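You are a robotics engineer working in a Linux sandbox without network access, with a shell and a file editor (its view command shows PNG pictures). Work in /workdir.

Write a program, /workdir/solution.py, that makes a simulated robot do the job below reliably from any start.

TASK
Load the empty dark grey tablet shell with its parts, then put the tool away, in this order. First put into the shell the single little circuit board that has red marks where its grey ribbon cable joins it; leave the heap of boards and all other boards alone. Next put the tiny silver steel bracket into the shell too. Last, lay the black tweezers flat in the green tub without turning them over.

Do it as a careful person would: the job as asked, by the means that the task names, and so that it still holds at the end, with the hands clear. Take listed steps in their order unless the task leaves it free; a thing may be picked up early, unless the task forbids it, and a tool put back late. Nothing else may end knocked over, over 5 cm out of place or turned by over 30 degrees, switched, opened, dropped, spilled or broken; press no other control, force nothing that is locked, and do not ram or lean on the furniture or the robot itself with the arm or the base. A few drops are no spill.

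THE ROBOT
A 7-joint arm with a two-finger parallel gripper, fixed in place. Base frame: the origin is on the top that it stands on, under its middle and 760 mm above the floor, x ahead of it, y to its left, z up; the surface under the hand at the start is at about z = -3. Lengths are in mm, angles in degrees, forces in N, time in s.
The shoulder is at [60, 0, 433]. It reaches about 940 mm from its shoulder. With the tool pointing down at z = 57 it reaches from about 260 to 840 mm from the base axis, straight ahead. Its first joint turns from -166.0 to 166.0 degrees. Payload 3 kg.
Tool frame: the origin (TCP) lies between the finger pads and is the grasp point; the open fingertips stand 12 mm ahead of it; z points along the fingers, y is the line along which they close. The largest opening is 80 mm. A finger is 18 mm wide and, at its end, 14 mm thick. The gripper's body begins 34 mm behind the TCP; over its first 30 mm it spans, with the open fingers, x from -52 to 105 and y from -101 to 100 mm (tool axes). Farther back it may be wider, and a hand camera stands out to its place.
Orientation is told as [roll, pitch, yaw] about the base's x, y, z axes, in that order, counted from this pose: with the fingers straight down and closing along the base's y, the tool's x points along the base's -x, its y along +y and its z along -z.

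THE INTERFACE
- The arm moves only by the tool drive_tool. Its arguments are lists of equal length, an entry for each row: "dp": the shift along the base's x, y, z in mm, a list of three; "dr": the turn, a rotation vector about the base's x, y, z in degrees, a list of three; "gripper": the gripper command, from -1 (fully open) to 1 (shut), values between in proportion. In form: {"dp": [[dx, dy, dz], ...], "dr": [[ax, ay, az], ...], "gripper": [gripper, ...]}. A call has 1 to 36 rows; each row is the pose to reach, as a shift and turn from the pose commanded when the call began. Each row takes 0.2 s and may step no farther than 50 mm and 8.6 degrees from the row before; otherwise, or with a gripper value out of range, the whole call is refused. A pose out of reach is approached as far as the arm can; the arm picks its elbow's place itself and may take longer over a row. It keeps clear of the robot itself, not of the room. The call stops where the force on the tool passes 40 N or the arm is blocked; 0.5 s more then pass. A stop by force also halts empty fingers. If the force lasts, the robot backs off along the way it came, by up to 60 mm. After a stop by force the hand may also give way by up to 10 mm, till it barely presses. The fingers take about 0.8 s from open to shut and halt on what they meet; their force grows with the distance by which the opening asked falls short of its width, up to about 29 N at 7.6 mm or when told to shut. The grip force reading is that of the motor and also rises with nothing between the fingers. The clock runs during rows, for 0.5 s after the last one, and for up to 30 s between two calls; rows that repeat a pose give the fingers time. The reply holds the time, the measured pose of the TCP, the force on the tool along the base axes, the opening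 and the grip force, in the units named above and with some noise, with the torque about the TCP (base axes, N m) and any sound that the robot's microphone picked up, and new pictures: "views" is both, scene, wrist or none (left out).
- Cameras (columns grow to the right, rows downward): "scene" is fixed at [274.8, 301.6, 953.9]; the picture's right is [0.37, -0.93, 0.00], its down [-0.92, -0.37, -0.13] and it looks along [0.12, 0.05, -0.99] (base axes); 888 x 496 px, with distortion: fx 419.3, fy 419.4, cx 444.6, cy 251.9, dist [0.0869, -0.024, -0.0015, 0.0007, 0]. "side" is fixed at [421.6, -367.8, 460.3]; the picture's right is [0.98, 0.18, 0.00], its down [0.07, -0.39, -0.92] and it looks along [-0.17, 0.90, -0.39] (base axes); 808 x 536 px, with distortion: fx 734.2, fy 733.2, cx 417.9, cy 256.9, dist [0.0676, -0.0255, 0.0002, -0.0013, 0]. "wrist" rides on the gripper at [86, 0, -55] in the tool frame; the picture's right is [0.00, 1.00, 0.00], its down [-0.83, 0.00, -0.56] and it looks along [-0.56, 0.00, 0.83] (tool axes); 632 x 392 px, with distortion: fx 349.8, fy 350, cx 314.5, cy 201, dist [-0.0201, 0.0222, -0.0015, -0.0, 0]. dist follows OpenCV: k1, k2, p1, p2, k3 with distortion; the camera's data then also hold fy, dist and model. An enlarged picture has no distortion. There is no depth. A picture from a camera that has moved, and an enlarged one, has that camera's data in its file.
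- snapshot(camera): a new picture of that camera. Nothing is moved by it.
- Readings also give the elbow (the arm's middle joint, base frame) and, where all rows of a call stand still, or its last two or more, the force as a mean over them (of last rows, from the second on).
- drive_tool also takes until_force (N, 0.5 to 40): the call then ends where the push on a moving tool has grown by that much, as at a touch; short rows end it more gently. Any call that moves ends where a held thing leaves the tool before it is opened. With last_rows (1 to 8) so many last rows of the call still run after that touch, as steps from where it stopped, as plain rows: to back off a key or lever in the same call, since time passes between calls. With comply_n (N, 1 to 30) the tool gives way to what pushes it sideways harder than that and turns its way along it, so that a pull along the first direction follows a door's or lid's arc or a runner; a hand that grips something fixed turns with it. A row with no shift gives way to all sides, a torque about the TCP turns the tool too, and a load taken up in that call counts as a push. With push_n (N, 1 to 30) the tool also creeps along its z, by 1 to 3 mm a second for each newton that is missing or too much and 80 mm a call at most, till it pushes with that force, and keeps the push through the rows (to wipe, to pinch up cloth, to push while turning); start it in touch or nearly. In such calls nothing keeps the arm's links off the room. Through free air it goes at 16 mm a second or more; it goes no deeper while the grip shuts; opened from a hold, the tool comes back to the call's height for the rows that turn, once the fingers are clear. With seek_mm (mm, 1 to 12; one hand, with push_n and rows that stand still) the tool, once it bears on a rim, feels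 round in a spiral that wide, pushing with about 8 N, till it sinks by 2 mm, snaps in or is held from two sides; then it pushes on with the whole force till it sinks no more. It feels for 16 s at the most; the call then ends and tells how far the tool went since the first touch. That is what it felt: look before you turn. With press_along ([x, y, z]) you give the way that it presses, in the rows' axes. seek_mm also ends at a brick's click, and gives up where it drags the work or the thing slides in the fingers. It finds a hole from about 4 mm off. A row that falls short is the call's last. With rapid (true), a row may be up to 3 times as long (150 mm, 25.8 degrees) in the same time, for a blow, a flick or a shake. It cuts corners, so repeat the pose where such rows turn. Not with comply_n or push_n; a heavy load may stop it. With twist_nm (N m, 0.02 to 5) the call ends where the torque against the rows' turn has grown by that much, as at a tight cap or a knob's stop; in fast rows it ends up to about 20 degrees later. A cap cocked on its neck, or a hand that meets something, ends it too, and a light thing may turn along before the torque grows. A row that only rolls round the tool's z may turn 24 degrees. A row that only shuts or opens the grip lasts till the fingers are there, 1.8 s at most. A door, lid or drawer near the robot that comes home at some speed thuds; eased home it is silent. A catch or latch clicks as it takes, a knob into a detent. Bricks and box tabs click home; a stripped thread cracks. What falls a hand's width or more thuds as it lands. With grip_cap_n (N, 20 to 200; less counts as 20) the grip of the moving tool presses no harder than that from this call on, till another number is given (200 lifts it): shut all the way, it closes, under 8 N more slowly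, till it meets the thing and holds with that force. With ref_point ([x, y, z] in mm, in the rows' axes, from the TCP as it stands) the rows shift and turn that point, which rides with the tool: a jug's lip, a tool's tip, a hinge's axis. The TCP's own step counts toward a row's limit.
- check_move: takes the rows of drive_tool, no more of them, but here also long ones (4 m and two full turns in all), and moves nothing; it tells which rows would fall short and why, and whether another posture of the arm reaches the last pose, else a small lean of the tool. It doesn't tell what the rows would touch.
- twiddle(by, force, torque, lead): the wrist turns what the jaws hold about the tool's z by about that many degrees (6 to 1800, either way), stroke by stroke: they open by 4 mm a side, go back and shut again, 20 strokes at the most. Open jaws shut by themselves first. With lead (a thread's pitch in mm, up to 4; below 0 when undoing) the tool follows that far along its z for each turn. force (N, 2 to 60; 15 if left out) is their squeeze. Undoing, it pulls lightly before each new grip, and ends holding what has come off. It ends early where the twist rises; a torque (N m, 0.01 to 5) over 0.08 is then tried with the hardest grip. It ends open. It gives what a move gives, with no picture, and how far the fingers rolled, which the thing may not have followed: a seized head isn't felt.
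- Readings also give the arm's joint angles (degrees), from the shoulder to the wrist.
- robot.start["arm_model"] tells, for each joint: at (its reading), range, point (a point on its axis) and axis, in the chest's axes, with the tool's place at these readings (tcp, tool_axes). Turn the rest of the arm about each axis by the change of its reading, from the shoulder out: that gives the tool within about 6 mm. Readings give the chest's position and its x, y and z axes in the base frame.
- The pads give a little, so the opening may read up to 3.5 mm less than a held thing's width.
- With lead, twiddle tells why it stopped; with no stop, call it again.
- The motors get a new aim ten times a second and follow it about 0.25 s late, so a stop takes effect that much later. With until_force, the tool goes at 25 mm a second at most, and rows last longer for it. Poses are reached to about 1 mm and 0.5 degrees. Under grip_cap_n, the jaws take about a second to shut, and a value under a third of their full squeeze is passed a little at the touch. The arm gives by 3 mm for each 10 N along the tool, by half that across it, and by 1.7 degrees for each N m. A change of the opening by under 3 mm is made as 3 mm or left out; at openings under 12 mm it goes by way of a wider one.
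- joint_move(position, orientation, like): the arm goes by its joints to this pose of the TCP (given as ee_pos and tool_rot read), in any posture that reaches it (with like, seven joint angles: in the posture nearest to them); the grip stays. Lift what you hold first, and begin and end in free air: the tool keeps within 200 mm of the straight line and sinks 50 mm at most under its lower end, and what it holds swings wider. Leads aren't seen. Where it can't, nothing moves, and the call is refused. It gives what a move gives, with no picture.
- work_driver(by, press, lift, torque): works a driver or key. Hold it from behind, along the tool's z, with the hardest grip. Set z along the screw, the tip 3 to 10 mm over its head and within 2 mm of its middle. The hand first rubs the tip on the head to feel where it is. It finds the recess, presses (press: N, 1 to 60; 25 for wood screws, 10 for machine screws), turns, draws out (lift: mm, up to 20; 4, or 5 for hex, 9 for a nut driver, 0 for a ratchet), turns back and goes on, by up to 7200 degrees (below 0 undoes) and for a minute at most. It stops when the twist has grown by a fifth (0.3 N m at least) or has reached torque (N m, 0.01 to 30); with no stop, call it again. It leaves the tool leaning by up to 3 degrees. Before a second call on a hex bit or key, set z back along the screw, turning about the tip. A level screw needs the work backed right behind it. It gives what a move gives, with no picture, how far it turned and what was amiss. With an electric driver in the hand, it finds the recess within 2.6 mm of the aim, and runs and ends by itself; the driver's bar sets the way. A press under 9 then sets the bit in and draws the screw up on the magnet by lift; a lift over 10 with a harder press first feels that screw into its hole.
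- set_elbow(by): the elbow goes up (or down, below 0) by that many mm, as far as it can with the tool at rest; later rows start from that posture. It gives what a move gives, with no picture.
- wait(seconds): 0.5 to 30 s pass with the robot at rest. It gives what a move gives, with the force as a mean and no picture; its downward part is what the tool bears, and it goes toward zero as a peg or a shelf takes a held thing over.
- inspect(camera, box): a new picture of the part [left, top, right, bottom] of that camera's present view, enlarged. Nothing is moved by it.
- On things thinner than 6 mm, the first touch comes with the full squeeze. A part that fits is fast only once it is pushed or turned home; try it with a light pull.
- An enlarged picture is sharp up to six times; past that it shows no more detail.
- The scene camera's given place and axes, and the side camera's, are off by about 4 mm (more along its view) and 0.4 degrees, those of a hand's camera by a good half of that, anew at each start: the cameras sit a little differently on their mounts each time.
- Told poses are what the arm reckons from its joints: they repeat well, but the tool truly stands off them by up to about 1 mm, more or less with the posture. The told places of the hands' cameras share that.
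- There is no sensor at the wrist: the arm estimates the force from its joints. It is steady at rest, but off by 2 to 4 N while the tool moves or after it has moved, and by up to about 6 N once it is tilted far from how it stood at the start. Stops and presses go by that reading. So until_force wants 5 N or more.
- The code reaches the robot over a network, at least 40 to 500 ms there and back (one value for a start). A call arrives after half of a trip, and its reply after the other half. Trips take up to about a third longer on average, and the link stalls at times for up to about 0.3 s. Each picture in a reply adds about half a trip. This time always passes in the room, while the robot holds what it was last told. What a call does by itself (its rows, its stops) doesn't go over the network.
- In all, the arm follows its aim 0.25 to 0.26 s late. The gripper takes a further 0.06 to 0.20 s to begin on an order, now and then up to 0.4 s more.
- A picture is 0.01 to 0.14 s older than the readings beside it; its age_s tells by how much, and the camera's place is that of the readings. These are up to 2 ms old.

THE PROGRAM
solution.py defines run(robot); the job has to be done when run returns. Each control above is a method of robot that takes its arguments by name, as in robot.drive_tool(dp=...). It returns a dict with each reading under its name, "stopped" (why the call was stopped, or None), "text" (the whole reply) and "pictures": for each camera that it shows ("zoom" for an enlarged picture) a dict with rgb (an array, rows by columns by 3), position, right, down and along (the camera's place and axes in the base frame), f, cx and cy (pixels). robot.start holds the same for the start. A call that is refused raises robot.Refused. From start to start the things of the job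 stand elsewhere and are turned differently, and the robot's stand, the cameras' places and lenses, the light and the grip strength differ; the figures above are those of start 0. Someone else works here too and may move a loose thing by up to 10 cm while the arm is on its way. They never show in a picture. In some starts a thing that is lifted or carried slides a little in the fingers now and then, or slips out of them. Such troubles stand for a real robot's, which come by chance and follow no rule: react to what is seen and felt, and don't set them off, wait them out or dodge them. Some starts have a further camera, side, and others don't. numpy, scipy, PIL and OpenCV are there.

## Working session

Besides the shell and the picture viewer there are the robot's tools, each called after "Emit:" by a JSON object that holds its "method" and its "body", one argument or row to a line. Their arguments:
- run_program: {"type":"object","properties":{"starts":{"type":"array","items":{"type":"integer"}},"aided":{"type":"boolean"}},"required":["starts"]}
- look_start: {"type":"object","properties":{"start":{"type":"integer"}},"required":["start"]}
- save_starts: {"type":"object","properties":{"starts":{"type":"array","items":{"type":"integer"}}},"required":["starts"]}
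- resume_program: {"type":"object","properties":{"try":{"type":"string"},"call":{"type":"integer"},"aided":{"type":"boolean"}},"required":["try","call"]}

Start 0 reads:
time: 0.0
ee_pos: [34.2, 446.6, 307.1]
tool_rot: [-0.1, 0.0, -0.1]
wrist_force: [0.0, 0.0, 0.0]
wrist_torque: [0.0, 0.0, 0.0]
width: 80.0
grasp_force: 0.1
joint angles: [56.2, -7.4, 37.5, 145.9, 7.0, 40.3, 88.2]
elbow: [32.1, 48.0, 755.0]
chest position: [0.0, 0.0, 433.0]
chest axes: [[1.0, 0.0, 0.0], [0.0, 1.0, 0.0], [0.0, 0.0, 1.0]]
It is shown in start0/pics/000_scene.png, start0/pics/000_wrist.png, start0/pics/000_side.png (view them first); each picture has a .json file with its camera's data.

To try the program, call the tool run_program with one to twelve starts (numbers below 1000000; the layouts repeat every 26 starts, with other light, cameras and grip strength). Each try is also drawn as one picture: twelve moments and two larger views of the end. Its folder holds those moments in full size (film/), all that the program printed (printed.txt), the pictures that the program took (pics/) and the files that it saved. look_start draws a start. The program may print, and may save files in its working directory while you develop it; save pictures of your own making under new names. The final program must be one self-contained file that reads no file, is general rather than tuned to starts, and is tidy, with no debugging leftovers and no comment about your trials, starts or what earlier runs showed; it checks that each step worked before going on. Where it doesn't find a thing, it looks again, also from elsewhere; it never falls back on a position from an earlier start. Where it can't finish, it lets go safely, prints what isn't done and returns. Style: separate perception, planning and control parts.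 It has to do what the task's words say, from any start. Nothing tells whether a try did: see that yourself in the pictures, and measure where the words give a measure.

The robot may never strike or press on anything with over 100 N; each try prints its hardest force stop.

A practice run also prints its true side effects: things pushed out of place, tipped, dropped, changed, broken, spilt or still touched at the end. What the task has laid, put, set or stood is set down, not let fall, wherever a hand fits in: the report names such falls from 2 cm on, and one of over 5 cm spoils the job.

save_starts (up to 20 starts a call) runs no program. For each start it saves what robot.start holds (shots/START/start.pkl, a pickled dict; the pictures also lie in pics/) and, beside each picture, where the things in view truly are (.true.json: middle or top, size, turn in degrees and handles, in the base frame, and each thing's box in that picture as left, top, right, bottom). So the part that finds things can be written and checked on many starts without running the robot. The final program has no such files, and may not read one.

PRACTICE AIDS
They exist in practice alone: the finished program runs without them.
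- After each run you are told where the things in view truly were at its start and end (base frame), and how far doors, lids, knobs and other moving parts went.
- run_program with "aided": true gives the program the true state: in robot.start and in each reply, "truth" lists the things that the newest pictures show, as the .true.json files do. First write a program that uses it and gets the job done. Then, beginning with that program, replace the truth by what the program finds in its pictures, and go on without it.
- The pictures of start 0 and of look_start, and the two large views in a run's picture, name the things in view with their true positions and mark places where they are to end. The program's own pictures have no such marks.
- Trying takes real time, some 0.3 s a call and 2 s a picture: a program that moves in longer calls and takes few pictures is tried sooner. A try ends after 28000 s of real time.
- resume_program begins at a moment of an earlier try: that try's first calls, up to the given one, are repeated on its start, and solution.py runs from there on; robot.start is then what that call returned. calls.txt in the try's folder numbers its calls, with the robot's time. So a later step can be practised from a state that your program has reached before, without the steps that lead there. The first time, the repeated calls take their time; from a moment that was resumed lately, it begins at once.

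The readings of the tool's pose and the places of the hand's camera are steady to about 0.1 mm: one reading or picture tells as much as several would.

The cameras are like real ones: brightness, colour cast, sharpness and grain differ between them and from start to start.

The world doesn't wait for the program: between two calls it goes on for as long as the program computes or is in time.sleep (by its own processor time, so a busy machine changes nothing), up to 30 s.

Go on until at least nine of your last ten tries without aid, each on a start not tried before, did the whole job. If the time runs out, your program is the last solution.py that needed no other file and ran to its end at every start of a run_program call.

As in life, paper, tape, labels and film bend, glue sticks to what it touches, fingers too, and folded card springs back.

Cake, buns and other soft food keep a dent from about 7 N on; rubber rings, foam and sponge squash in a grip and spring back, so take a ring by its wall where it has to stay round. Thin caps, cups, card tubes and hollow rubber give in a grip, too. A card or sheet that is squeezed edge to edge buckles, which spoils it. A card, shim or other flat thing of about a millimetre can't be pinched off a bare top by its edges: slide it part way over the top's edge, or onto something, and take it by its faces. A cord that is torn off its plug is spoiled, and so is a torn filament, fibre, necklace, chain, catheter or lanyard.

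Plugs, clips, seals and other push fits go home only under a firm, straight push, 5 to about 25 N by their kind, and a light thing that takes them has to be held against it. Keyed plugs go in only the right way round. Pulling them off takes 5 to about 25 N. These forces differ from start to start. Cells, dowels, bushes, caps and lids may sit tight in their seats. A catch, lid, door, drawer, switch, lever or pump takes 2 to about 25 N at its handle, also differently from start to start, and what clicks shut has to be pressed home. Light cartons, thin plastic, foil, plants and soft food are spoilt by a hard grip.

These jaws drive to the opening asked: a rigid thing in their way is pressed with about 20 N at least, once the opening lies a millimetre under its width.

```bash
cd /workdir; ls -laR . | head -50; cat start0/pics/*.json; nproc; python3 -V; pip list 2>/dev/null
```

```text
.:
total 16
drwxr-xr-x  4 agent agent 4096 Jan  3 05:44 .
drwxr-xr-x 22 root  root  4096 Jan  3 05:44 ..
drwxr-xr-x  2 agent agent 4096 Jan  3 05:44 pics
drwxr-xr-x  3 agent agent 4096 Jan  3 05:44 start0

./pics:
total 8
drwxr-xr-x 2 agent agent 4096 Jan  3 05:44 .
drwxr-xr-x 4 agent agent 4096 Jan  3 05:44 ..

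./start0:
total 12
drwxr-xr-x 3 agent agent 4096 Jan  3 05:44 .
drwxr-xr-x 4 agent agent 4096 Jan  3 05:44 ..
drwxr-xr-x 2 agent agent 4096 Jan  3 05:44 pics

./start0/pics:
total 1652
drwxr-xr-x 2 agent agent   4096 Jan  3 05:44 .
drwxr-xr-x 3 agent agent   4096 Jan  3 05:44 ..
-rw-r--r-- 1 agent agent    267 Jan  1  1970 000_scene.json
-rw-r--r-- 1 agent agent 710555 Jan  1  1970 000_scene.png
-rw-r--r-- 1 agent agent    273 Jan  1  1970 000_side.json
-rw-r--r-- 1 agent agent 555076 Jan  1  1970 000_side.png
-rw-r--r-- 1 agent agent    271 Jan  1  1970 000_wrist.json
-rw-r--r-- 1 agent agent 400740 Jan  1  1970 000_wrist.png
{"position": [274.8, 301.6, 953.9], "right": [0.373, -0.9278, 0.0], "down": [-0.9204, -0.37, -0.1261], "along": [0.117, 0.047, -0.992], "f": 419.3, "cx": 444.6, "cy": 251.9, "fy": 419.4, "dist": [0.0869, -0.024, -0.0015, 0.0007, 0], "model": "radial", "age_s": 0.082}{"position": [421.6, -367.8, 460.3], "right": [0.9838, 0.1795, 0.0], "down": [0.0707, -0.3873, -0.9192], "along": [-0.165, 0.9043, -0.3937], "f": 734.2, "cx": 417.9, "cy": 256.9, "fy": 733.2, "dist": [0.0676, -0.0255, 0.0002, -0.0013, 0], "model": "radial", "age_s": 0.037}{"position": [-51.0, 445.5, 362.8], "right": [0.0013, 1.0, -0.0005], "down": [0.8271, -0.0008, 0.5621], "along": [0.5621, -0.0011, -0.8271], "f": 349.8, "cx": 314.5, "cy": 201.0, "fy": 350.0, "dist": [-0.0201, 0.0222, -0.0015, -0.0, 0], "model": "radial", "age_s": 0.015}2
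Python 3.13.15
```

View /workdir/start0/pics/000_scene.png

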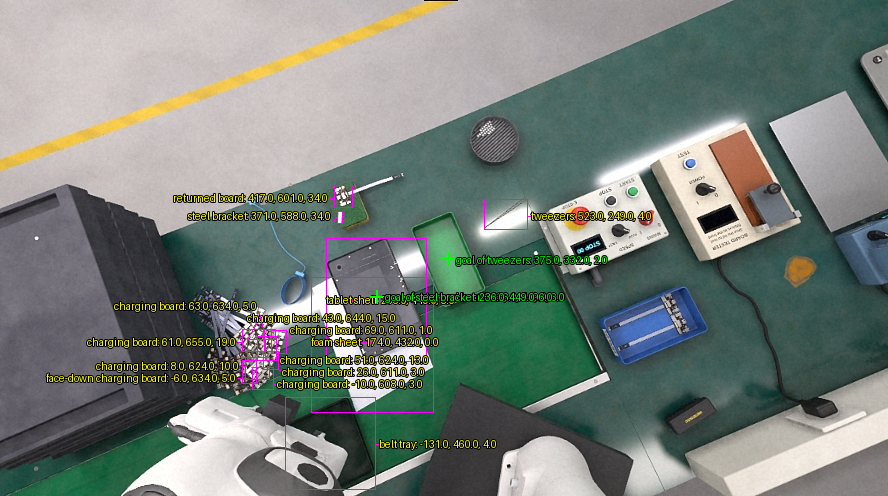

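View /workdir/start0/pics/000_wrist.png

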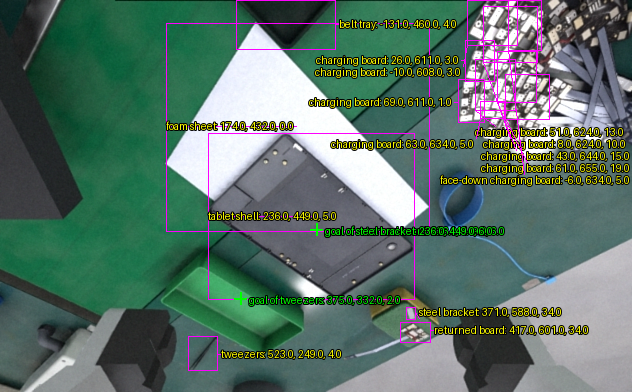

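View /workdir/start0/pics/000_side.png

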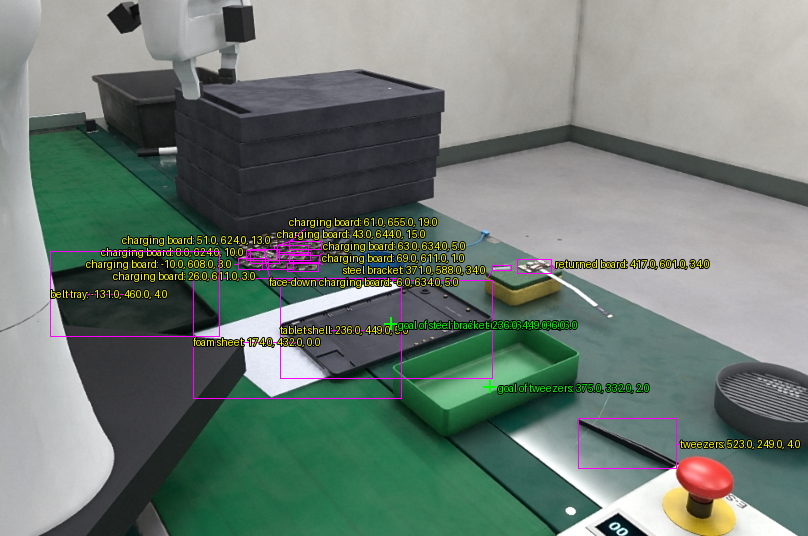

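Emit:
{"method": "save_starts", "body": {
  "starts": [0,1,2,3,4,5,6,7,8,9,10,11,12]
}}

```text
shots/0: start.pkl, pics/000_scene.true.json, pics/000_wrist.true.json, pics/000_side.true.json
shots/1: start.pkl, pics/000_scene.true.json, pics/000_wrist.true.json, pics/000_side.true.json
shots/2: start.pkl, pics/000_scene.true.json, pics/000_wrist.true.json, pics/000_side.true.json
shots/3: start.pkl, pics/000_scene.true.json, pics/000_wrist.true.json, pics/000_side.true.json
shots/4: start.pkl, pics/000_scene.true.json, pics/000_wrist.true.json, pics/000_side.true.json
shots/5: start.pkl, pics/000_scene.true.json, pics/000_wrist.true.json, pics/000_side.true.json
shots/6: start.pkl, pics/000_scene.true.json, pics/000_wrist.true.json, pics/000_side.true.json
shots/7: start.pkl, pics/000_scene.true.json, pics/000_wrist.true.json, pics/000_side.true.json
shots/8: start.pkl, pics/000_scene.true.json, pics/000_wrist.true.json, pics/000_side.true.json
shots/9: start.pkl, pics/000_scene.true.json, pics/000_wrist.true.json, pics/000_side.true.json
shots/10: start.pkl, pics/000_scene.true.json, pics/000_wrist.true.json, pics/000_side.true.json
shots/11: start.pkl, pics/000_scene.true.json, pics/000_wrist.true.json, pics/000_side.true.json
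shots/12: start.pkl, pics/000_scene.true.json, pics/000_wrist.true.json, pics/000_side.true.json
```

```bash
cd /workdir; ls -R shots | head -40; cat shots/0/pics/*scene.true.json; free -g; python3 -c "
import cv2,scipy,numpy,PIL;print(cv2.__version__,scipy.__version__,numpy.__version__,PIL.__version__)"; python3 -c "import torch"; python3 -c "import sklearn"; python3 -c "import matplotlib"; which gcc g++ cc
```

```text
shots:
0
1
10
11
12
2
3
4
5
6
7
8
9

shots/0:
pics
start.pkl

shots/0/pics:
000_scene.json
000_scene.png
000_scene.true.json
000_side.json
000_side.png
000_side.true.json
000_wrist.json
000_wrist.png
000_wrist.true.json

shots/1:
pics
start.pkl

shots/1/pics:
000_scene.json
000_scene.png
000_scene.true.json
000_side.json
000_side.png
{"time_s": 0.0, "things": [{"name": "returned board", "centre": [417.0, 601.0, 34.0], "size": [26.0, 44.0, 3.0], "yaw": -45.0, "tilt": 0, "foot_top_z": [32.0, 35.0], "box": [334, 185, 352, 207]}, {"name": "tablet shell", "centre": [236.0, 449.0, 5.0], "size": [146.0, 236.0, 8.0], "yaw": -45.0, "tilt": 0, "foot_top_z": [2.0, 9.0], "box": [326, 238, 426, 361]}, {"name": "steel bracket", "centre": [371.0, 588.0, 34.0], "size": [26.0, 8.0, 3.0], "yaw": -161.0, "tilt": 0, "foot_top_z": [32.0, 35.0], "box": [337, 211, 342, 223]}, {"name": "tweezers", "centre": [523.0, 249.0, 4.0], "size": [120.0, 5.0, 8.0], "yaw": 148.0, "tilt": 1, "foot_top_z": [-1.0, 9.0], "box": [484, 199, 527, 229]}, {"name": "green pass tub inside", "top": [375.0, 332.0, 2.0], "size": [94.0, 184.0], "yaw": 135.0}, {"name": "foam sheet", "centre": [174.0, 432.0, 0.0], "corners": [[-2.0, 393.0, -2.0], [145.0, 275.0, -2.0], [351.0, 472.0, 1.0], [203.0, 590.0, 1.0]], "top_z": 1.0, "own_corners": [[351.0, 472.0, 1.0], [203.0, 590.0, 1.0], [-2.0, 393.0, -2.0], [145.0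, 275.0, -2.0]], "lies_open": 1.0, "box": [311, 277, 433, 412]}, {"name": "charging board", "centre": [51.0, 624.0, 13.0], "size": [26.0, 44.0, 3.0], "yaw": 83.0, "tilt": 7, "foot_top_z": [9.0, 17.0], "box": [257, 336, 276, 360]}, {"name": "charging board", "centre": [26.0, 611.0, 3.0], "size": [26.0, 44.0, 3.0], "yaw": 81.0, "tilt": 3, "foot_top_z": [0.0, 5.0], "box": [263, 351, 278, 369]}, {"name": "charging board", "centre": [-10.0, 608.0, 3.0], "size": [26.0, 44.0, 3.0], "yaw": 67.0, "tilt": 4, "foot_top_z": [0.0, 6.0], "box": [252, 367, 273, 389]}, {"name": "charging board", "centre": [8.0, 624.0, 10.0], "size": [26.0, 44.0, 3.0], "yaw": 71.0, "tilt": 5, "foot_top_z": [6.0, 13.0], "box": [245, 357, 269, 379]}, {"name": "belt tray", "centre": [-131.0, 460.0, 4.0], "size": [270.0, 162.0, 14.0], "yaw": 135.0, "tilt": 0, "foot_top_z": [-3.0, 11.0], "box": [285, 397, 375, 489]}, {"name": "charging board", "centre": [69.0, 611.0, 1.0], "size": [26.0, 44.0, 3.0], "yaw": 97.0, "tilt": 0, "foot_top_z": [0.0, 3.0], "box": [271, 330, 286, 353]}, {"name": "charging board", "centre": [43.0, 644.0, 15.0], "size": [26.0, 44.0, 3.0], "yaw": 75.0, "tilt": 5, "foot_top_z": [12.0, 19.0], "box": [247, 339, 265, 360]}, {"name": "charging board", "centre": [63.0, 634.0, 5.0], "size": [26.0, 44.0, 3.0], "yaw": 87.0, "tilt": 7, "foot_top_z": [0.0, 9.0], "box": [263, 329, 275, 339]}, {"name": "charging board", "centre": [61.0, 655.0, 19.0], "size": [26.0, 44.0, 3.0], "yaw": 81.0, "tilt": 13, "foot_top_z": [13.0, 24.0], "box": [242, 329, 264, 351]}, {"name": "face-down charging board", "centre": [-6.0, 634.0, 5.0], "size": [26.0, 44.0, 3.0], "yaw": 64.0, "tilt": 177, "foot_top_z": [2.0, 8.0], "box": [242, 360, 256, 383]}]}               total        used        free      shared  buff/cache   available
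Mem:               3           0           3           0           0           3
Swap:              0           0           0
4.12.0 1.16.1 2.3.5 12.3.0Traceback (most recent call last):
  File "<string>", line 1, in <module>
    import torch
ModuleNotFoundError: No module named 'torch'
Traceback (most recent call last):
  File "<string>", line 1, in <module>
    import sklearn
ModuleNotFoundError: No module named 'sklearn'
Traceback (most recent call last):
  File "<string>", line 1, in <module>
    import matplotlib
ModuleNotFoundError: No module named 'matplotlib'
which: no gcc in (/usr/local/sbin:/usr/local/bin:/usr/sbin:/usr/bin:/sbin:/bin)
which: no g++ in (/usr/local/sbin:/usr/local/bin:/usr/sbin:/usr/bin:/sbin:/bin)
which: no cc in (/usr/local/sbin:/usr/local/bin:/usr/sbin:/usr/bin:/sbin:/bin)
```

Emit:
{"method": "save_starts", "body": {
  "starts": [13,14,15,16,17,18,19,20,21,22,23,24,25]
}}

```text
shots/13: start.pkl, pics/000_scene.true.json, pics/000_wrist.true.json, pics/000_side.true.json
shots/14: start.pkl, pics/000_scene.true.json, pics/000_wrist.true.json, pics/000_side.true.json
shots/15: start.pkl, pics/000_scene.true.json, pics/000_wrist.true.json, pics/000_side.true.json
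shots/16: start.pkl, pics/000_scene.true.json, pics/000_wrist.true.json, pics/000_side.true.json
shots/17: start.pkl, pics/000_scene.true.json, pics/000_wrist.true.json, pics/000_side.true.json
shots/18: start.pkl, pics/000_scene.true.json, pics/000_wrist.true.json, pics/000_side.true.json
shots/19: start.pkl, pics/000_scene.true.json, pics/000_wrist.true.json, pics/000_side.true.json
shots/20: start.pkl, pics/000_scene.true.json, pics/000_wrist.true.json, pics/000_side.true.json
shots/21: start.pkl, pics/000_scene.true.json, pics/000_wrist.true.json, pics/000_side.true.json
shots/22: start.pkl, pics/000_scene.true.json, pics/000_wrist.true.json, pics/000_side.true.json
shots/23: start.pkl, pics/000_scene.true.json, pics/000_wrist.true.json, pics/000_side.true.json
shots/24: start.pkl, pics/000_scene.true.json, pics/000_wrist.true.json, pics/000_side.true.json
shots/25: start.pkl, pics/000_scene.true.json, pics/000_wrist.true.json, pics/000_side.true.json
```

```bash
cd /workdir; mkdir -p dev; cat > dev/summ.py <<'E'
import pickle,json,glob,os,sys
import numpy as np
for s in sorted(int(x) for x in os.listdir('shots')):
    st=pickle.load(open(f'shots/{s}/start.pkl','rb'))
    T={}
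    names=set()
    for f in glob.glob(f'shots/{s}/pics/*.true.json'):
        for t in json.load(open(f))['things']:
            T[t['name']]=t
    print(s,st['ee_pos'],st['tool_rot'],{k:(v['rgb'].shape[:2],v['position'],v['f']) for k,v in st['pictures'].items()})
    for n in T:
        if 'charging' in n or n in('foam sheet','belt tray'):continue
        t=T[n];print('    ',n,t.get('centre',t.get('top')),t.get('size'),t.get('yaw'),t.get('tilt'),t.get('foot_top_z'))
st.pop('pictures');print(st)
E
python3 dev/summ.py
```

```text
0 [34.2, 446.6, 307.1] [-0.1, 0.0, -0.1] {'scene': ((496, 888), array([274.8, 301.6, 953.9]), 419.3), 'wrist': ((392, 632), array([-51. , 445.5, 362.8]), 349.8), 'side': ((536, 808), array([ 421.6, -367.8,  460.3]), 734.2)}
     returned board [417.0, 601.0, 34.0] [26.0, 44.0, 3.0] -45.0 0 [32.0, 35.0]
     tablet shell [236.0, 449.0, 5.0] [146.0, 236.0, 8.0] -45.0 0 [2.0, 9.0]
     steel bracket [371.0, 588.0, 34.0] [26.0, 8.0, 3.0] -161.0 0 [32.0, 35.0]
     tweezers [523.0, 249.0, 4.0] [120.0, 5.0, 8.0] 148.0 1 [-1.0, 9.0]
     green pass tub inside [375.0, 332.0, 2.0] [94.0, 184.0] 135.0 None None
1 [-222.1, -354.7, 253.2] [-0.1, 0.1, 0.1] {'scene': ((496, 888), array([  98.7, -272.7, 1418.7]), 659.2), 'wrist': ((392, 632), array([-307.5, -356.1,  309. ]), 349.8), 'side': ((536, 808), array([ 956.8, -371. ,  440.5]), 703.7)}
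     returned board [-20.0, -780.0, 34.0] [26.0, 44.0, 3.0] 90.0 0 [32.0, 35.0]
     tablet shell [274.0, -829.0, 6.0] [146.0, 236.0, 8.0] -88.0 0 [2.0, 10.0]
     steel bracket [29.0, -784.0, 34.0] [26.0, 8.0, 3.0] 61.0 0 [32.0, 35.0]
     tweezers [137.0, -482.0, 4.0] [120.0, 5.0, 8.0] 157.0 1 [-1.0, 9.0]
     green pass tub inside [200.0, -620.0, 2.0] [94.0, 184.0] -90.0 None None
     screw shaker [-10.0, -415.0, 15.0] [110.0, 108.0, 30.0] -70.0 0 [0.0, 30.0]
     ribbon cable [-20.0, -669.0, 21.0] None None None None
2 [207.1, 487.2, 275.0] [0.0, -0.1, -0.1] {'scene': ((496, 888), array([496. , 556.5, 952.8]), 543.9), 'wrist': ((392, 632), array([121.6, 486.1, 330.5]), 349.8), 'side': ((536, 808), array([1024.1,  122.9,  392.8]), 734.2)}
     returned board [270.0, 720.0, 34.0] [26.0, 44.0, 3.0] 0.0 0 [32.0, 35.0]
     tablet shell [273.0, 493.0, 5.0] [146.0, 236.0, 8.0] 162.0 0 [2.0, 9.0]
     steel bracket [278.0, 682.0, 34.0] [26.0, 8.0, 3.0] 70.0 1 [32.0, 35.0]
     tweezers [575.0, 506.0, 4.0] [120.0, 5.0, 8.0] -67.0 1 [-1.0, 9.0]
     green pass tub inside [430.0, 500.0, 2.0] [94.0, 184.0] 180.0 None None
     strap snap [119.0, 598.0, 11.0] [8.0, 20.0, 21.0] 44.0 0 [0.0, 21.0]
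     wrist strap [92.0, 571.0, 11.0] None None None None
     sponge [270.0, 700.0, 16.0] None None None None
3 [228.2, -506.1, 322.6] [0.0, 0.0, 0.0] {'scene': ((496, 888), array([ 268.9, -732. ,  893.2]), 659.2), 'wrist': ((392, 632), array([ 142.7, -507.3,  378.2]), 349.8), 'side': ((536, 808), array([1166.1, -475.5,  417.3]), 734.2)}
     returned board [670.0, -619.0, 34.0] [26.0, 44.0, 3.0] -90.0 0 [32.0, 35.0]
     tablet shell [440.0, -573.0, 5.0] [146.0, 236.0, 8.0] 97.0 0 [2.0, 9.0]
     steel bracket [624.0, -597.0, 34.0] [26.0, 8.0, 3.0] -148.0 0 [32.0, 35.0]
     tweezers [530.0, -705.0, 4.0] [120.0, 5.0, 8.0] -10.0 1 [-1.0, 9.0]
     green pass tub inside [450.0, -780.0, 2.0] [94.0, 184.0] 90.0 None None
4 [76.7, 487.6, 248.9] [0.0, 0.0, 0.0] {'scene': ((496, 888), array([597.6, 225.6, 954.1]), 518.9), 'wrist': ((392, 632), array([ -8.6, 486.3, 304.5]), 349.8), 'side': ((536, 808), array([ 488.9, -434. ,  375.7]), 734.2)}
     returned board [417.0, 531.0, 34.0] [26.0, 44.0, 3.0] -45.0 0 [32.0, 35.0]
     tablet shell [230.0, 384.0, 5.0] [146.0, 236.0, 8.0] 134.0 0 [2.0, 9.0]
     steel bracket [392.0, 475.0, 34.0] [26.0, 8.0, 3.0] -165.0 1 [32.0, 35.0]
     tweezers [601.0, 400.0, 4.0] [120.0, 5.0, 8.0] -95.0 1 [-1.0, 9.0]
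     green pass tub inside [375.0, 262.0, 2.0] [94.0, 184.0] 135.0 None None
5 [411.7, 147.6, 314.2] [0.0, 0.0, 0.0] {'scene': ((496, 888), array([ 70. , 495.8, 886.3]), 511.6), 'wrist': ((392, 632), array([325.8, 146. , 369.4]), 349.8), 'side': ((536, 808), array([698.6, 921.8, 436. ]), 720.2)}
     returned board [417.0, 531.0, 34.0] [26.0, 44.0, 3.0] -45.0 0 [32.0, 35.0]
     tablet shell [204.0, 389.0, 5.0] [146.0, 236.0, 8.0] 56.0 0 [2.0, 9.0]
     steel bracket [377.0, 501.0, 34.0] [26.0, 8.0, 3.0] -117.0 1 [32.0, 35.0]
     tweezers [510.0, 193.0, 4.0] [120.0, 5.0, 8.0] -70.0 1 [-1.0, 9.0]
     green pass tub inside [375.0, 262.0, 2.0] [94.0, 184.0] 135.0 None None
     emergency stop [554.0, 38.0, 86.0] None None None None
     green pass tub [375.0, 262.0, 18.0] [100.0, 190.0, 35.0] 135.0 0 [0.0, 35.0]
     tweezer leg [507.0, 194.0, 4.0] None None None None
     belt speed dial [563.0, -52.0, 65.0] None None None None
     belt stop button [617.0, -16.0, 62.0] None None None None
     belt mains switch [607.0, -96.0, 65.0] None None None None
     belt start button [652.0, -51.0, 62.0] None None None None
     screw shaker [668.0, 265.0, 15.0] [110.0, 108.0, 30.0] 155.0 0 [0.0, 30.0]
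     ribbon cable [495.0, 452.0, 21.0] None None None None
6 [497.0, 251.9, 270.9] [0.0, 0.0, 0.0] {'scene': ((496, 888), array([317.3, 619.4, 875. ]), 502.3), 'wrist': ((392, 632), array([411.3, 250.5, 326.5]), 349.8), 'side': ((536, 808), array([ 610.3, -270.5,  462.1]), 734.2)}
     returned board [346.0, 601.0, 34.0] [26.0, 44.0, 3.0] -45.0 0 [32.0, 35.0]
     tablet shell [185.0, 435.0, 5.0] [146.0, 236.0, 8.0] 142.0 0 [2.0, 9.0]
     steel bracket [315.0, 604.0, 34.0] [26.0, 8.0, 3.0] 27.0 0 [32.0, 35.0]
     tweezers [424.0, 523.0, 4.0] [120.0, 5.0, 8.0] 152.0 1 [-1.0, 9.0]
     green pass tub inside [304.0, 332.0, 2.0] [94.0, 184.0] 135.0 None None
     emergency stop [484.0, 109.0, 86.0] None None None None
     belt stop button [546.0, 55.0, 62.0] None None None None
     screw shaker [598.0, 336.0, 15.0] [110.0, 108.0, 30.0] 155.0 0 [0.0, 30.0]
     belt speed dial [492.0, 18.0, 65.0] None None None None
     belt start button [581.0, 20.0, 62.0] None None None None
     green pass tub [304.0, 332.0, 18.0] [100.0, 190.0, 35.0] 135.0 0 [0.0, 35.0]
     belt mains switch [536.0, -25.0, 65.0] None None None None
     ribbon cable [379.0, 569.0, 31.0] None None None None
     tweezer leg [426.0, 525.0, 4.0] None None None None
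     test button [684.0, -72.0, 57.0] None None None None
7 [-146.9, 375.4, 250.2] [0.0, 0.0, 0.0] {'scene': ((496, 888), array([311.1, 469.6, 990.3]), 659.2), 'wrist': ((392, 632), array([-232.4,  374.1,  305.5]), 349.8), 'side': ((536, 808), array([ 711. , 1129.7,  325.1]), 734.2)}
     returned board [170.0, 720.0, 34.0] [26.0, 44.0, 3.0] 0.0 0 [32.0, 35.0]
     tablet shell [173.0, 486.0, 5.0] [146.0, 236.0, 8.0] -2.0 0 [2.0, 9.0]
     steel bracket [151.0, 685.0, 34.0] [26.0, 8.0, 3.0] -14.0 0 [32.0, 35.0]
     tweezers [480.0, 513.0, 4.0] [120.0, 5.0, 8.0] 162.0 1 [-1.0, 9.0]
     green pass tub inside [330.0, 500.0, 2.0] [94.0, 184.0] 180.0 None None
8 [23.1, 376.1, 280.1] [-0.1, -0.1, 0.2] {'scene': ((496, 888), array([361.7, 662.3, 955.2]), 484.1), 'wrist': ((392, 632), array([-62.5, 374.7, 335.2]), 349.8), 'side': ((536, 808), array([937.9, 740.6, 459.1]), 711.0)}
     returned board [170.0, 720.0, 34.0] [26.0, 44.0, 3.0] 0.0 0 [32.0, 35.0]
     tablet shell [166.0, 488.0, 5.0] [146.0, 236.0, 8.0] 8.0 0 [2.0, 9.0]
     steel bracket [192.0, 683.0, 34.0] [26.0, 8.0, 3.0] -12.0 1 [32.0, 35.0]
     tweezers [347.0, 755.0, 4.0] [120.0, 5.0, 8.0] -154.0 1 [-1.0, 9.0]
     green pass tub inside [330.0, 500.0, 2.0] [94.0, 184.0] 180.0 None None
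9 [174.4, 520.4, 275.1] [0.0, 0.0, 0.0] {'scene': ((496, 888), array([394.7, 544.9, 947.5]), 606.8), 'wrist': ((392, 632), array([ 88.8, 519.2, 330.8]), 349.8), 'side': ((536, 808), array([-135.8, 1141.8,  281.8]), 734.2)}
     returned board [270.0, 720.0, 34.0] [26.0, 44.0, 3.0] 0.0 0 [32.0, 35.0]
     tablet shell [273.0, 498.0, 5.0] [146.0, 236.0, 8.0] 17.0 0 [2.0, 9.0]
     steel bracket [270.0, 665.0, 34.0] [26.0, 8.0, 3.0] 180.0 0 [32.0, 35.0]
     tweezers [464.0, 695.0, 4.0] [120.0, 5.0, 8.0] 112.0 1 [-1.0, 9.0]
     green pass tub inside [430.0, 500.0, 2.0] [94.0, 184.0] -180.0 None None
     strap snap [119.0, 598.0, 11.0] [8.0, 20.0, 21.0] 44.0 0 [0.0, 21.0]
     wrist strap [91.0, 572.0, 11.0] None None None None
10 [447.4, 149.2, 262.0] [0.0, 0.0, 0.0] {'scene': ((496, 888), array([260.4, 290.5, 937.9]), 491.8), 'wrist': ((392, 632), array([361.5, 147.8, 317.3]), 349.8), 'side': ((536, 808), array([ 693.6, 1039. ,  324.1]), 734.2)}
     returned board [417.0, 601.0, 34.0] [26.0, 44.0, 3.0] -45.0 0 [32.0, 35.0]
     tablet shell [258.0, 431.0, 5.0] [146.0, 236.0, 8.0] 137.0 0 [2.0, 9.0]
     steel bracket [393.0, 560.0, 34.0] [26.0, 8.0, 3.0] -180.0 0 [32.0, 35.0]
     tweezers [559.0, 470.0, 4.0] [120.0, 5.0, 8.0] 87.0 1 [-1.0, 9.0]
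     green pass tub inside [375.0, 332.0, 2.0] [94.0, 184.0] 135.0 None None
     emergency stop [554.0, 109.0, 86.0] None None None None
     belt speed dial [563.0, 18.0, 65.0] None None None None
     belt stop button [617.0, 55.0, 62.0] None None None None
     belt mains switch [607.0, -25.0, 65.0] None None None None
     belt start button [652.0, 20.0, 62.0] None None None None
     green pass tub [375.0, 332.0, 18.0] [100.0, 190.0, 35.0] 135.0 0 [0.0, 35.0]
     ribbon cable [356.0, -106.0, 3.0] None None None None
     blue test tub [407.0, -124.0, 18.0] [100.0, 190.0, 35.0] -135.0 0 [0.0, 35.0]
     screw shaker [668.0, 336.0, 15.0] [110.0, 108.0, 30.0] 155.0 0 [0.0, 30.0]
11 [59.2, -378.9, 292.0] [0.0, 0.0, 0.0] {'scene': ((496, 888), array([  87. , -572.7, 1409.5]), 659.2), 'wrist': ((392, 632), array([ -26.5, -380.2,  347.6]), 349.8), 'side': ((536, 808), array([  628.2, -1187.4,   396.3]), 669.7)}
     returned board [-20.0, -730.0, 34.0] [26.0, 44.0, 3.0] 90.0 0 [32.0, 35.0]
     tablet shell [215.0, -764.0, 5.0] [146.0, 236.0, 8.0] 92.0 0 [2.0, 9.0]
     steel bracket [17.0, -731.0, 34.0] [26.0, 8.0, 3.0] 49.0 0 [32.0, 35.0]
     tweezers [174.0, -370.0, 4.0] [120.0, 5.0, 8.0] 85.0 1 [-1.0, 9.0]
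     green pass tub inside [200.0, -570.0, 2.0] [94.0, 184.0] -90.0 None None
     emergency stop [231.0, -285.0, 86.0] None None None None
     screw shaker [-10.0, -365.0, 15.0] [110.0, 108.0, 30.0] -70.0 0 [0.0, 30.0]
     tweezer leg [177.0, -372.0, 4.0] None None None None
     belt stop button [225.0, -203.0, 62.0] None None None None
     belt start button [225.0, -153.0, 62.0] None None None None
     belt speed dial [289.0, -215.0, 65.0] None None None None
     green pass tub [200.0, -570.0, 18.0] [100.0, 190.0, 35.0] -90.0 0 [0.0, 35.0]
     ribbon cable [-20.0, -684.0, 31.0] None None None None
     belt mains switch [289.0, -153.0, 65.0] None None None None
12 [210.0, -393.8, 230.6] [0.0, 0.0, -0.1] {'scene': ((496, 888), array([ 104.9, -842.1, 1001.4]), 532.6), 'wrist': ((392, 632), array([ 124.5, -394.6,  285.9]), 349.8), 'side': ((536, 808), array([ 994.6, -721.9,  431.3]), 734.2)}
     returned board [-20.0, -730.0, 34.0] [26.0, 44.0, 3.0] 90.0 0 [32.0, 35.0]
     tablet shell [274.0, -779.0, 6.0] [146.0, 236.0, 8.0] -88.0 0 [2.0, 10.0]
     steel bracket [38.0, -710.0, 34.0] [26.0, 8.0, 3.0] 173.0 2 [32.0, 36.0]
     tweezers [137.0, -410.0, 4.0] [120.0, 5.0, 8.0] 105.0 1 [-1.0, 9.0]
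     green pass tub inside [200.0, -570.0, 2.0] [94.0, 184.0] -90.0 None None
     emergency stop [231.0, -285.0, 86.0] None None None None
     tweezer leg [140.0, -411.0, 4.0] None None None None
     belt stop button [225.0, -203.0, 62.0] None None None None
     belt speed dial [289.0, -215.0, 65.0] None None None None
     green pass tub [200.0, -570.0, 18.0] [100.0, 190.0, 35.0] -90.0 0 [0.0, 35.0]
     belt start button [225.0, -153.0, 62.0] None None None None
     belt mains switch [289.0, -153.0, 65.0] None None None None
     screw shaker [-10.0, -365.0, 15.0] [110.0, 108.0, 30.0] -70.0 0 [0.0, 30.0]
     ribbon cable [477.0, -208.0, 3.0] None None None None
13 [-84.2, 525.7, 262.1] [0.1, 0.1, 0.0] {'scene': ((496, 888), array([-17. , 678.1, 902.1]), 643.2), 'wrist': ((392, 632), array([-169.7,  524.3,  317.6]), 349.8), 'side': ((536, 808), array([ 566.1, 1083.5,  470.6]), 680.1)}
     returned board [170.0, 720.0, 34.0] [26.0, 44.0, 3.0] 0.0 0 [32.0, 35.0]
     tablet shell [121.0, 426.0, 6.0] [146.0, 236.0, 8.0] -178.0 0 [2.0, 10.0]
     steel bracket [170.0, 665.0, 34.0] [26.0, 8.0, 3.0] 180.0 0 [32.0, 35.0]
     tweezers [426.0, 543.0, 4.0] [120.0, 5.0, 8.0] 104.0 1 [-1.0, 9.0]
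     green pass tub inside [330.0, 500.0, 2.0] [94.0, 184.0] 180.0 None None
     ribbon cable [-148.0, 526.0, 14.0] None None None None
14 [279.6, 360.7, 324.4] [0.0, 0.0, 0.0] {'scene': ((496, 888), array([415.8, 652.3, 961.7]), 651.9), 'wrist': ((392, 632), array([194.1, 359.5, 379.7]), 349.8), 'side': ((536, 808), array([ 720.1, 1086.5,  412.5]), 734.2)}
     returned board [417.0, 601.0, 34.0] [26.0, 44.0, 3.0] -45.0 0 [32.0, 35.0]
     tablet shell [180.0, 477.0, 5.0] [146.0, 236.0, 8.0] -127.0 0 [2.0, 9.0]
     steel bracket [378.0, 562.0, 34.0] [26.0, 8.0, 3.0] 135.0 0 [32.0, 35.0]
     tweezers [575.0, 426.0, 4.0] [120.0, 5.0, 8.0] 54.0 1 [-1.0, 9.0]
     green pass tub inside [375.0, 332.0, 2.0] [94.0, 184.0] 135.0 None None
     green pass tub [375.0, 332.0, 18.0] [100.0, 190.0, 35.0] 135.0 0 [0.0, 35.0]
     ribbon cable [495.0, 523.0, 21.0] None None None None
     sponge [403.0, 587.0, 16.0] None None None None
     strap snap [224.0, 622.0, 11.0] [8.0, 20.0, 21.0] -1.0 0 [0.0, 21.0]
     wrist strap [186.0, 622.0, 11.0] None None None None
     tweezer leg [577.0, 423.0, 4.0] None None None None
     emergency stop [554.0, 109.0, 86.0] None None None None
15 [68.1, 540.4, 271.1] [0.0, 0.0, 0.0] {'scene': ((496, 888), array([529.9, 639.1, 958.4]), 461.0), 'wrist': ((392, 632), array([-17.6, 539.3, 326.8]), 349.8), 'side': ((536, 808), array([ 854.6, 1134.1,  388.9]), 734.2)}
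     returned board [270.0, 720.0, 34.0] [26.0, 44.0, 3.0] 0.0 0 [32.0, 35.0]
     tablet shell [256.0, 495.0, 5.0] [146.0, 236.0, 8.0] 19.0 0 [2.0, 9.0]
     steel bracket [246.0, 702.0, 34.0] [26.0, 8.0, 3.0] -90.0 2 [32.0, 35.0]
     tweezers [632.0, 568.0, 4.0] [120.0, 5.0, 8.0] 8.0 1 [-1.0, 9.0]
     green pass tub inside [430.0, 500.0, 2.0] [94.0, 184.0] -180.0 None None
     wrist strap [91.0, 572.0, 11.0] None None None None
     strap snap [119.0, 598.0, 11.0] [8.0, 20.0, 21.0] 44.0 0 [0.0, 21.0]
16 [385.7, 293.9, 276.1] [0.0, 0.0, 0.0] {'scene': ((496, 888), array([536.1, 314.3, 944.1]), 506.8), 'wrist': ((392, 632), array([300.2, 292.7, 331.4]), 349.8), 'side': ((536, 808), array([ 903.7, -206.5,  413.9]), 734.2)}
     returned board [488.0, 531.0, 34.0] [26.0, 44.0, 3.0] -45.0 0 [32.0, 35.0]
     tablet shell [245.0, 357.0, 6.0] [146.0, 236.0, 8.0] 137.0 0 [2.0, 10.0]
     steel bracket [484.0, 553.0, 34.0] [26.0, 8.0, 3.0] 41.0 0 [32.0, 35.0]
     tweezers [588.0, 363.0, 4.0] [120.0, 5.0, 8.0] 100.0 1 [-1.0, 9.0]
     green pass tub inside [445.0, 262.0, 2.0] [94.0, 184.0] 135.0 None None
     green pass tub [445.0, 262.0, 18.0] [100.0, 190.0, 35.0] 135.0 0 [0.0, 35.0]
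     ribbon cable [566.0, 452.0, 21.0] None None None None
     tweezer leg [591.0, 362.0, 4.0] None None None None
     sponge [474.0, 516.0, 16.0] None None None None
     strap snap [294.0, 551.0, 11.0] [8.0, 20.0, 21.0] -1.0 0 [0.0, 21.0]
     wrist strap [257.0, 552.0, 11.0] None None None None
     emergency stop [625.0, 38.0, 86.0] None None None None
     earth cord [350.0, 629.0, 2.0] None None None None
     tiny screw [736.0, 303.0, 17.0] [4.0, 4.0, 5.0] 176.0 180 [14.0, 19.0]
17 [151.7, 454.8, 318.6] [0.0, -0.1, 0.1] {'scene': ((496, 888), array([209.6, 155.3, 957.3]), 519.3), 'wrist': ((392, 632), array([ 66.2, 453.5, 374. ]), 349.8), 'side': ((536, 808), array([787.9, 851.1, 500.8]), 664.4)}
     returned board [346.0, 601.0, 34.0] [26.0, 44.0, 3.0] -45.0 0 [32.0, 35.0]
     tablet shell [104.0, 428.0, 6.0] [146.0, 236.0, 8.0] 137.0 0 [2.0, 10.0]
     steel bracket [342.0, 558.0, 34.0] [26.0, 8.0, 3.0] 40.0 5 [32.0, 36.0]
     tweezers [481.0, 498.0, 4.0] [120.0, 5.0, 8.0] -44.0 1 [-1.0, 9.0]
     green pass tub inside [304.0, 332.0, 2.0] [94.0, 184.0] 135.0 None None
     strap snap [153.0, 622.0, 11.0] [8.0, 20.0, 21.0] -1.0 0 [0.0, 21.0]
     wrist strap [115.0, 622.0, 11.0] None None None None
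     green pass tub [304.0, 332.0, 18.0] [100.0, 190.0, 35.0] 135.0 0 [0.0, 35.0]
     sponge [332.0, 587.0, 16.0] None None None None
     ribbon cable [379.0, 569.0, 31.0] None None None None
18 [23.4, 557.5, 264.3] [0.1, 0.0, 0.0] {'scene': ((496, 888), array([406.6, 287.5, 987. ]), 652.1), 'wrist': ((392, 632), array([-62.2, 556.2, 319.7]), 349.8), 'side': ((536, 808), array([ 593.2, 1238.4,  305.3]), 734.2)}
     returned board [417.0, 601.0, 34.0] [26.0, 44.0, 3.0] -45.0 0 [32.0, 35.0]
     tablet shell [251.0, 458.0, 5.0] [146.0, 236.0, 8.0] 156.0 0 [2.0, 9.0]
     steel bracket [387.0, 567.0, 34.0] [26.0, 8.0, 3.0] 25.0 0 [32.0, 35.0]
     tweezers [576.0, 501.0, 4.0] [120.0, 5.0, 8.0] -14.0 1 [-1.0, 9.0]
     green pass tub inside [375.0, 332.0, 2.0] [94.0, 184.0] 135.0 None None
19 [438.0, -277.5, 310.3] [0.0, 0.0, 0.0] {'scene': ((496, 888), array([ 366.3,   17.2, 1000.2]), 457.1), 'wrist': ((392, 632), array([ 352.2, -278.9,  365.5]), 349.8), 'side': ((536, 808), array([1273.7,   51.3,  440.6]), 665.6)}
     returned board [720.0, 31.0, 34.0] [26.0, 44.0, 3.0] -90.0 0 [32.0, 35.0]
     tablet shell [426.0, 79.0, 6.0] [146.0, 236.0, 8.0] 92.0 0 [2.0, 10.0]
     steel bracket [678.0, 18.0, 34.0] [26.0, 8.0, 3.0] -134.0 0 [32.0, 35.0]
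     tweezers [790.0, 70.0, 4.0] [120.0, 5.0, 8.0] 91.0 1 [-1.0, 9.0]
     green pass tub inside [500.0, -130.0, 2.0] [94.0, 184.0] 90.0 None None
     emergency stop [469.0, -415.0, 86.0] None None None None
     belt speed dial [411.0, -485.0, 65.0] None None None None
     belt stop button [475.0, -497.0, 62.0] None None None None
     green pass tub [500.0, -130.0, 18.0] [100.0, 190.0, 35.0] 90.0 0 [0.0, 35.0]
     belt mains switch [411.0, -547.0, 65.0] None None None None
     belt start button [475.0, -547.0, 62.0] None None None None
     screw shaker [710.0, -335.0, 15.0] [110.0, 108.0, 30.0] 110.0 0 [0.0, 30.0]
     blue test tub [200.0, -475.0, 18.0] [100.0, 190.0, 35.0] -180.0 0 [0.0, 35.0]
     ribbon cable [720.0, -80.0, 21.0] None None None None
20 [537.4, -95.1, 264.8] [0.0, 0.0, 0.0] {'scene': ((496, 888), array([239.7, 108.6, 949.3]), 432.7), 'wrist': ((392, 632), array([451.7, -96.4, 320.2]), 349.8), 'side': ((536, 808), array([ 986.1, -561.1,  422.1]), 734.2)}
     returned board [700.0, 318.0, 34.0] [26.0, 44.0, 3.0] -45.0 0 [32.0, 35.0]
     tablet shell [457.0, 145.0, 6.0] [146.0, 236.0, 8.0] 137.0 0 [2.0, 10.0]
     steel bracket [661.0, 279.0, 34.0] [26.0, 8.0, 3.0] 135.0 0 [32.0, 35.0]
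     tweezers [877.0, 195.0, 4.0] [120.0, 5.0, 8.0] -100.0 1 [-1.0, 9.0]
     green pass tub inside [658.0, 49.0, 2.0] [94.0, 184.0] 135.0 None None
     green pass tub [658.0, 49.0, 18.0] [100.0, 190.0, 35.0] 135.0 0 [0.0, 35.0]
     emergency stop [837.0, -174.0, 86.0] None None None None
     ribbon cable [718.0, -403.0, 3.0] None None None None
     belt speed dial [846.0, -264.0, 65.0] None None None None
     blue test tub [689.0, -407.0, 18.0] [100.0, 190.0, 35.0] -135.0 0 [0.0, 35.0]
     belt stop button [899.0, -228.0, 62.0] None None None None
21 [323.4, 361.0, 232.6] [0.0, 0.0, 0.0] {'scene': ((496, 888), array([ 624.7,  572.9, 1250.9]), 659.2), 'wrist': ((392, 632), array([238. , 359.6, 288. ]), 349.8), 'side': ((536, 808), array([ 470.8, 1123.6,  449.8]), 734.2)}
     returned board [417.0, 601.0, 34.0] [26.0, 44.0, 3.0] -45.0 0 [32.0, 35.0]
     tablet shell [219.0, 467.0, 5.0] [146.0, 236.0, 8.0] -49.0 0 [2.0, 9.0]
     steel bracket [372.0, 590.0, 34.0] [26.0, 8.0, 3.0] -5.0 1 [32.0, 35.0]
     tweezers [536.0, 434.0, 4.0] [120.0, 5.0, 8.0] 60.0 1 [-1.0, 9.0]
     green pass tub inside [375.0, 332.0, 2.0] [94.0, 184.0] 135.0 None None
     green pass tub [375.0, 332.0, 18.0] [100.0, 190.0, 35.0] 135.0 0 [0.0, 35.0]
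     ribbon cable [495.0, 523.0, 21.0] None None None None
     tweezer leg [537.0, 431.0, 4.0] None None None None
     sponge [403.0, 587.0, 16.0] None None None None
     strap snap [224.0, 622.0, 11.0] [8.0, 20.0, 21.0] -1.0 0 [0.0, 21.0]
     wrist strap [186.0, 622.0, 11.0] None None None None
     emergency stop [554.0, 109.0, 86.0] None None None None
     screw shaker [668.0, 336.0, 15.0] [110.0, 108.0, 30.0] 155.0 0 [0.0, 30.0]
     earth cord [279.0, 700.0, 2.0] None None None None
22 [166.7, 437.7, 281.8] [0.0, 0.0, 0.0] {'scene': ((496, 888), array([553.8, 793.5, 915.3]), 531.7), 'wrist': ((392, 632), array([ 81.1, 436.5, 337.2]), 349.8), 'side': ((536, 808), array([ 862.6, 1139.5,  386.5]), 734.2)}
     returned board [270.0, 720.0, 34.0] [26.0, 44.0, 3.0] 0.0 0 [32.0, 35.0]
     tablet shell [272.0, 493.0, 5.0] [146.0, 236.0, 8.0] 169.0 0 [2.0, 9.0]
     steel bracket [256.0, 679.0, 34.0] [26.0, 8.0, 3.0] 72.0 0 [32.0, 35.0]
     tweezers [614.0, 543.0, 4.0] [120.0, 5.0, 8.0] -145.0 1 [-1.0, 9.0]
     green pass tub inside [430.0, 500.0, 2.0] [94.0, 184.0] -180.0 None None
     wrist strap [91.0, 572.0, 11.0] None None None None
     strap snap [119.0, 598.0, 11.0] [8.0, 20.0, 21.0] 44.0 0 [0.0, 21.0]
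23 [151.0, -398.0, 248.9] [0.0, 0.0, -0.1] {'scene': ((496, 888), array([-106.6, -610.1,  962.9]), 659.2), 'wrist': ((392, 632), array([  65.3, -398.9,  304.5]), 349.8), 'side': ((536, 808), array([ 852.3, -969.3,  413.6]), 696.7)}
     returned board [-20.0, -730.0, 34.0] [26.0, 44.0, 3.0] 90.0 0 [32.0, 35.0]
     tablet shell [209.0, -796.0, 5.0] [146.0, 236.0, 8.0] 77.0 0 [2.0, 9.0]
     steel bracket [35.0, -730.0, 34.0] [26.0, 8.0, 3.0] -90.0 0 [32.0, 35.0]
     tweezers [42.0, -676.0, 4.0] [120.0, 5.0, 8.0] 179.0 1 [-1.0, 9.0]
     green pass tub inside [200.0, -570.0, 2.0] [94.0, 184.0] -90.0 None None
     emergency stop [231.0, -285.0, 86.0] None None None None
     belt stop button [225.0, -203.0, 62.0] None None None None
     screw shaker [-10.0, -365.0, 15.0] [110.0, 108.0, 30.0] -70.0 0 [0.0, 30.0]
     belt speed dial [289.0, -215.0, 65.0] None None None None
     green pass tub [200.0, -570.0, 18.0] [100.0, 190.0, 35.0] -90.0 0 [0.0, 35.0]
     belt start button [225.0, -153.0, 62.0] None None None None
     belt mains switch [289.0, -153.0, 65.0] None None None None
     ribbon cable [477.0, -274.0, 3.0] None None None None
     tweezer leg [44.0, -673.0, 4.0] None None None None
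24 [135.4, 453.4, 276.4] [0.0, 0.0, 0.1] {'scene': ((496, 888), array([368.4, 596.7, 963.6]), 487.0), 'wrist': ((392, 632), array([ 50.1, 451.9, 332. ]), 349.8), 'side': ((536, 808), array([ 772.8, 1135.6,  425.6]), 645.0)}
     returned board [270.0, 720.0, 34.0] [26.0, 44.0, 3.0] 0.0 0 [32.0, 35.0]
     tablet shell [276.0, 498.0, 5.0] [146.0, 236.0, 8.0] 11.0 0 [2.0, 9.0]
     steel bracket [270.0, 665.0, 34.0] [26.0, 8.0, 3.0] 180.0 0 [32.0, 35.0]
     tweezers [424.0, 760.0, 4.0] [120.0, 5.0, 8.0] 135.0 1 [-1.0, 9.0]
     green pass tub inside [430.0, 500.0, 2.0] [94.0, 184.0] -180.0 None None
     wrist strap [91.0, 572.0, 11.0] None None None None
     strap snap [119.0, 598.0, 11.0] [8.0, 20.0, 21.0] 44.0 0 [0.0, 21.0]
25 [322.4, -308.4, 290.0] [0.0, 0.0, -0.1] {'scene': ((496, 888), array([ 194.7, -666.4, 1010.7]), 598.4), 'wrist': ((392, 632), array([ 237.1, -309.6,  345.1]), 349.8), 'side': ((536, 808), array([-675.2, -445.3,  306.8]), 734.2)}
     returned board [-20.0, -780.0, 34.0] [26.0, 44.0, 3.0] 90.0 0 [32.0, 35.0]
     tablet shell [203.0, -820.0, 5.0] [146.0, 236.0, 8.0] -103.0 0 [2.0, 9.0]
     steel bracket [35.0, -780.0, 34.0] [26.0, 8.0, 3.0] -90.0 0 [32.0, 35.0]
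     tweezers [79.0, -708.0, 4.0] [120.0, 5.0, 8.0] -97.0 1 [-1.0, 9.0]
     green pass tub inside [200.0, -620.0, 2.0] [94.0, 184.0] -90.0 None None
     emergency stop [231.0, -335.0, 86.0] None None None None
     belt speed dial [289.0, -265.0, 65.0] None None None None
     belt mains switch [289.0, -203.0, 65.0] None None None None
     belt stop button [225.0, -253.0, 62.0] None None None None
     belt start button [225.0, -203.0, 62.0] None None None None
     ribbon cable [523.0, -324.0, 3.0] None None None None
     blue test tub [500.0, -275.0, 18.0] [100.0, 190.0, 35.0] 0.0 0 [0.0, 35.0]
     tester power switch [278.0, -65.0, 60.0] None None None None
{'stopped': None, 'text': 'time: 0.0\nee_pos: [322.4, -308.4, 290.0]\ntool_rot: [0.0, 0.0, -0.1]\nwrist_force: [0.0, 0.0, 0.0]\nwrist_torque: [0.0, 0.0, 0.0]\nwidth: 79.9\ngrasp_force: 0.0\njoint angles: [-48.6, -10.4, -1.0, 154.3, -0.3, 36.1, -49.3]\nelbow: [74.9, -19.1, 759.0]\nchest position: [-0.2, -0.1, 433.0]\nchest axes: [[1.0, -0.0002, 0.0], [0.0002, 1.0, 0.0], [0.0, 0.0, 1.0]]', 'time': 0.0, 'ee_pos': [322.4, -308.4, 290.0], 'tool_rot': [0.0, 0.0, -0.1], 'wrist_force': [0.0, 0.0, 0.0], 'wrist_torque': [0.0, 0.0, 0.0], 'width': 79.9, 'grasp_force': 0.0, 'joint angles': [-48.6, -10.4, -1.0, 154.3, -0.3, 36.1, -49.3], 'elbow': [74.9, -19.1, 759.0], 'chest position': [-0.2, -0.1, 433.0], 'chest axes': [[1.0, -0.0002, 0.0], [0.0002, 1.0, 0.0], [0.0, 0.0, 1.0]], 'arm_model': {'at': [-48.6, -10.35, -1.04, 154.3, -0.29, 36.1, -49.32], 'range': [[-164.0, 164.0], [-99.0, 99.0], [-164.0, 164.0], [6.0, 174.0], [-164.0, 164.0], [-33.0, 179.0], [-209.0, 119.0]], 'point': [[60.0, 0.0, 0.0], [60.0, 0.0, 0.0], [22.4, 42.6, 310.9], [75.0, -19.3, 325.7], [265.2, -241.7, 63.8], [265.2, -241.7, 63.8], [322.5, -308.4, -43.3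]], 'axis': [[0.0, 0.0, 1.0], [0.7501, 0.6613, 0.0], [-0.1189, 0.1348, 0.9837], [0.7618, 0.6478, 0.0033], [0.3833, -0.4466, -0.8085], [0.7591, 0.6509, 0.0003], [-0.0003, 0.0008, -1.0]], 'slides': [False, False, False, False, False, False, False], 'tcp': [322.4, -308.3, -143.3], 'tool_axes': [[-1.0, 0.0012, 0.0003], [0.0012, 1.0, 0.0008], [-0.0003, 0.0008, -1.0]]}}
```

```bash
cd /workdir; cat > dev/mont.py <<'E'
import cv2,sys,numpy as np
def mont(ims,cols,out,scale=1.0,labels=None):
    h=max(i.shape[0] for i in ims);w=max(i.shape[1] for i in ims)
    rows=(len(ims)+cols-1)//cols
    M=np.zeros((rows*h,cols*w,3),np.uint8)
    for k,i in enumerate(ims):
        i=i.copy()
        if i.ndim==2:i=cv2.cvtColor(i,cv2.COLOR_GRAY2BGR)
        if labels: cv2.putText(i,str(labels[k]),(5,20),0,0.7,(0,255,255),2)
        M[k//cols*h:k//cols*h+i.shape[0],k%cols*w:k%cols*w+i.shape[1]]=i
    if scale!=1:M=cv2.resize(M,None,fx=scale,fy=scale,interpolation=cv2.INTER_AREA if scale<1 else cv2.INTER_CUBIC)
    cv2.imwrite(out,M)
if __name__=='__main__':
    out,cols,scale=sys.argv[1],int(sys.argv[2]),float(sys.argv[3])
    fs=sys.argv[4:]
    mont([cv2.imread(f) for f in fs],cols,out,scale,['/'.join([f.split('/')[1],f.split('/')[-1][:-4]]) for f in fs])
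E
mkdir -p v
python3 dev/mont.py v/a.png 2 1 $(for s in 1 2 3 4 5 6; do echo shots/$s/pics/000_scene.png; done)
python3 dev/mont.py v/b.png 2 1 $(for s in 7 11 13 19 20 23; do echo shots/$s/pics/000_scene.png; done)
```

```text
(no output)
```

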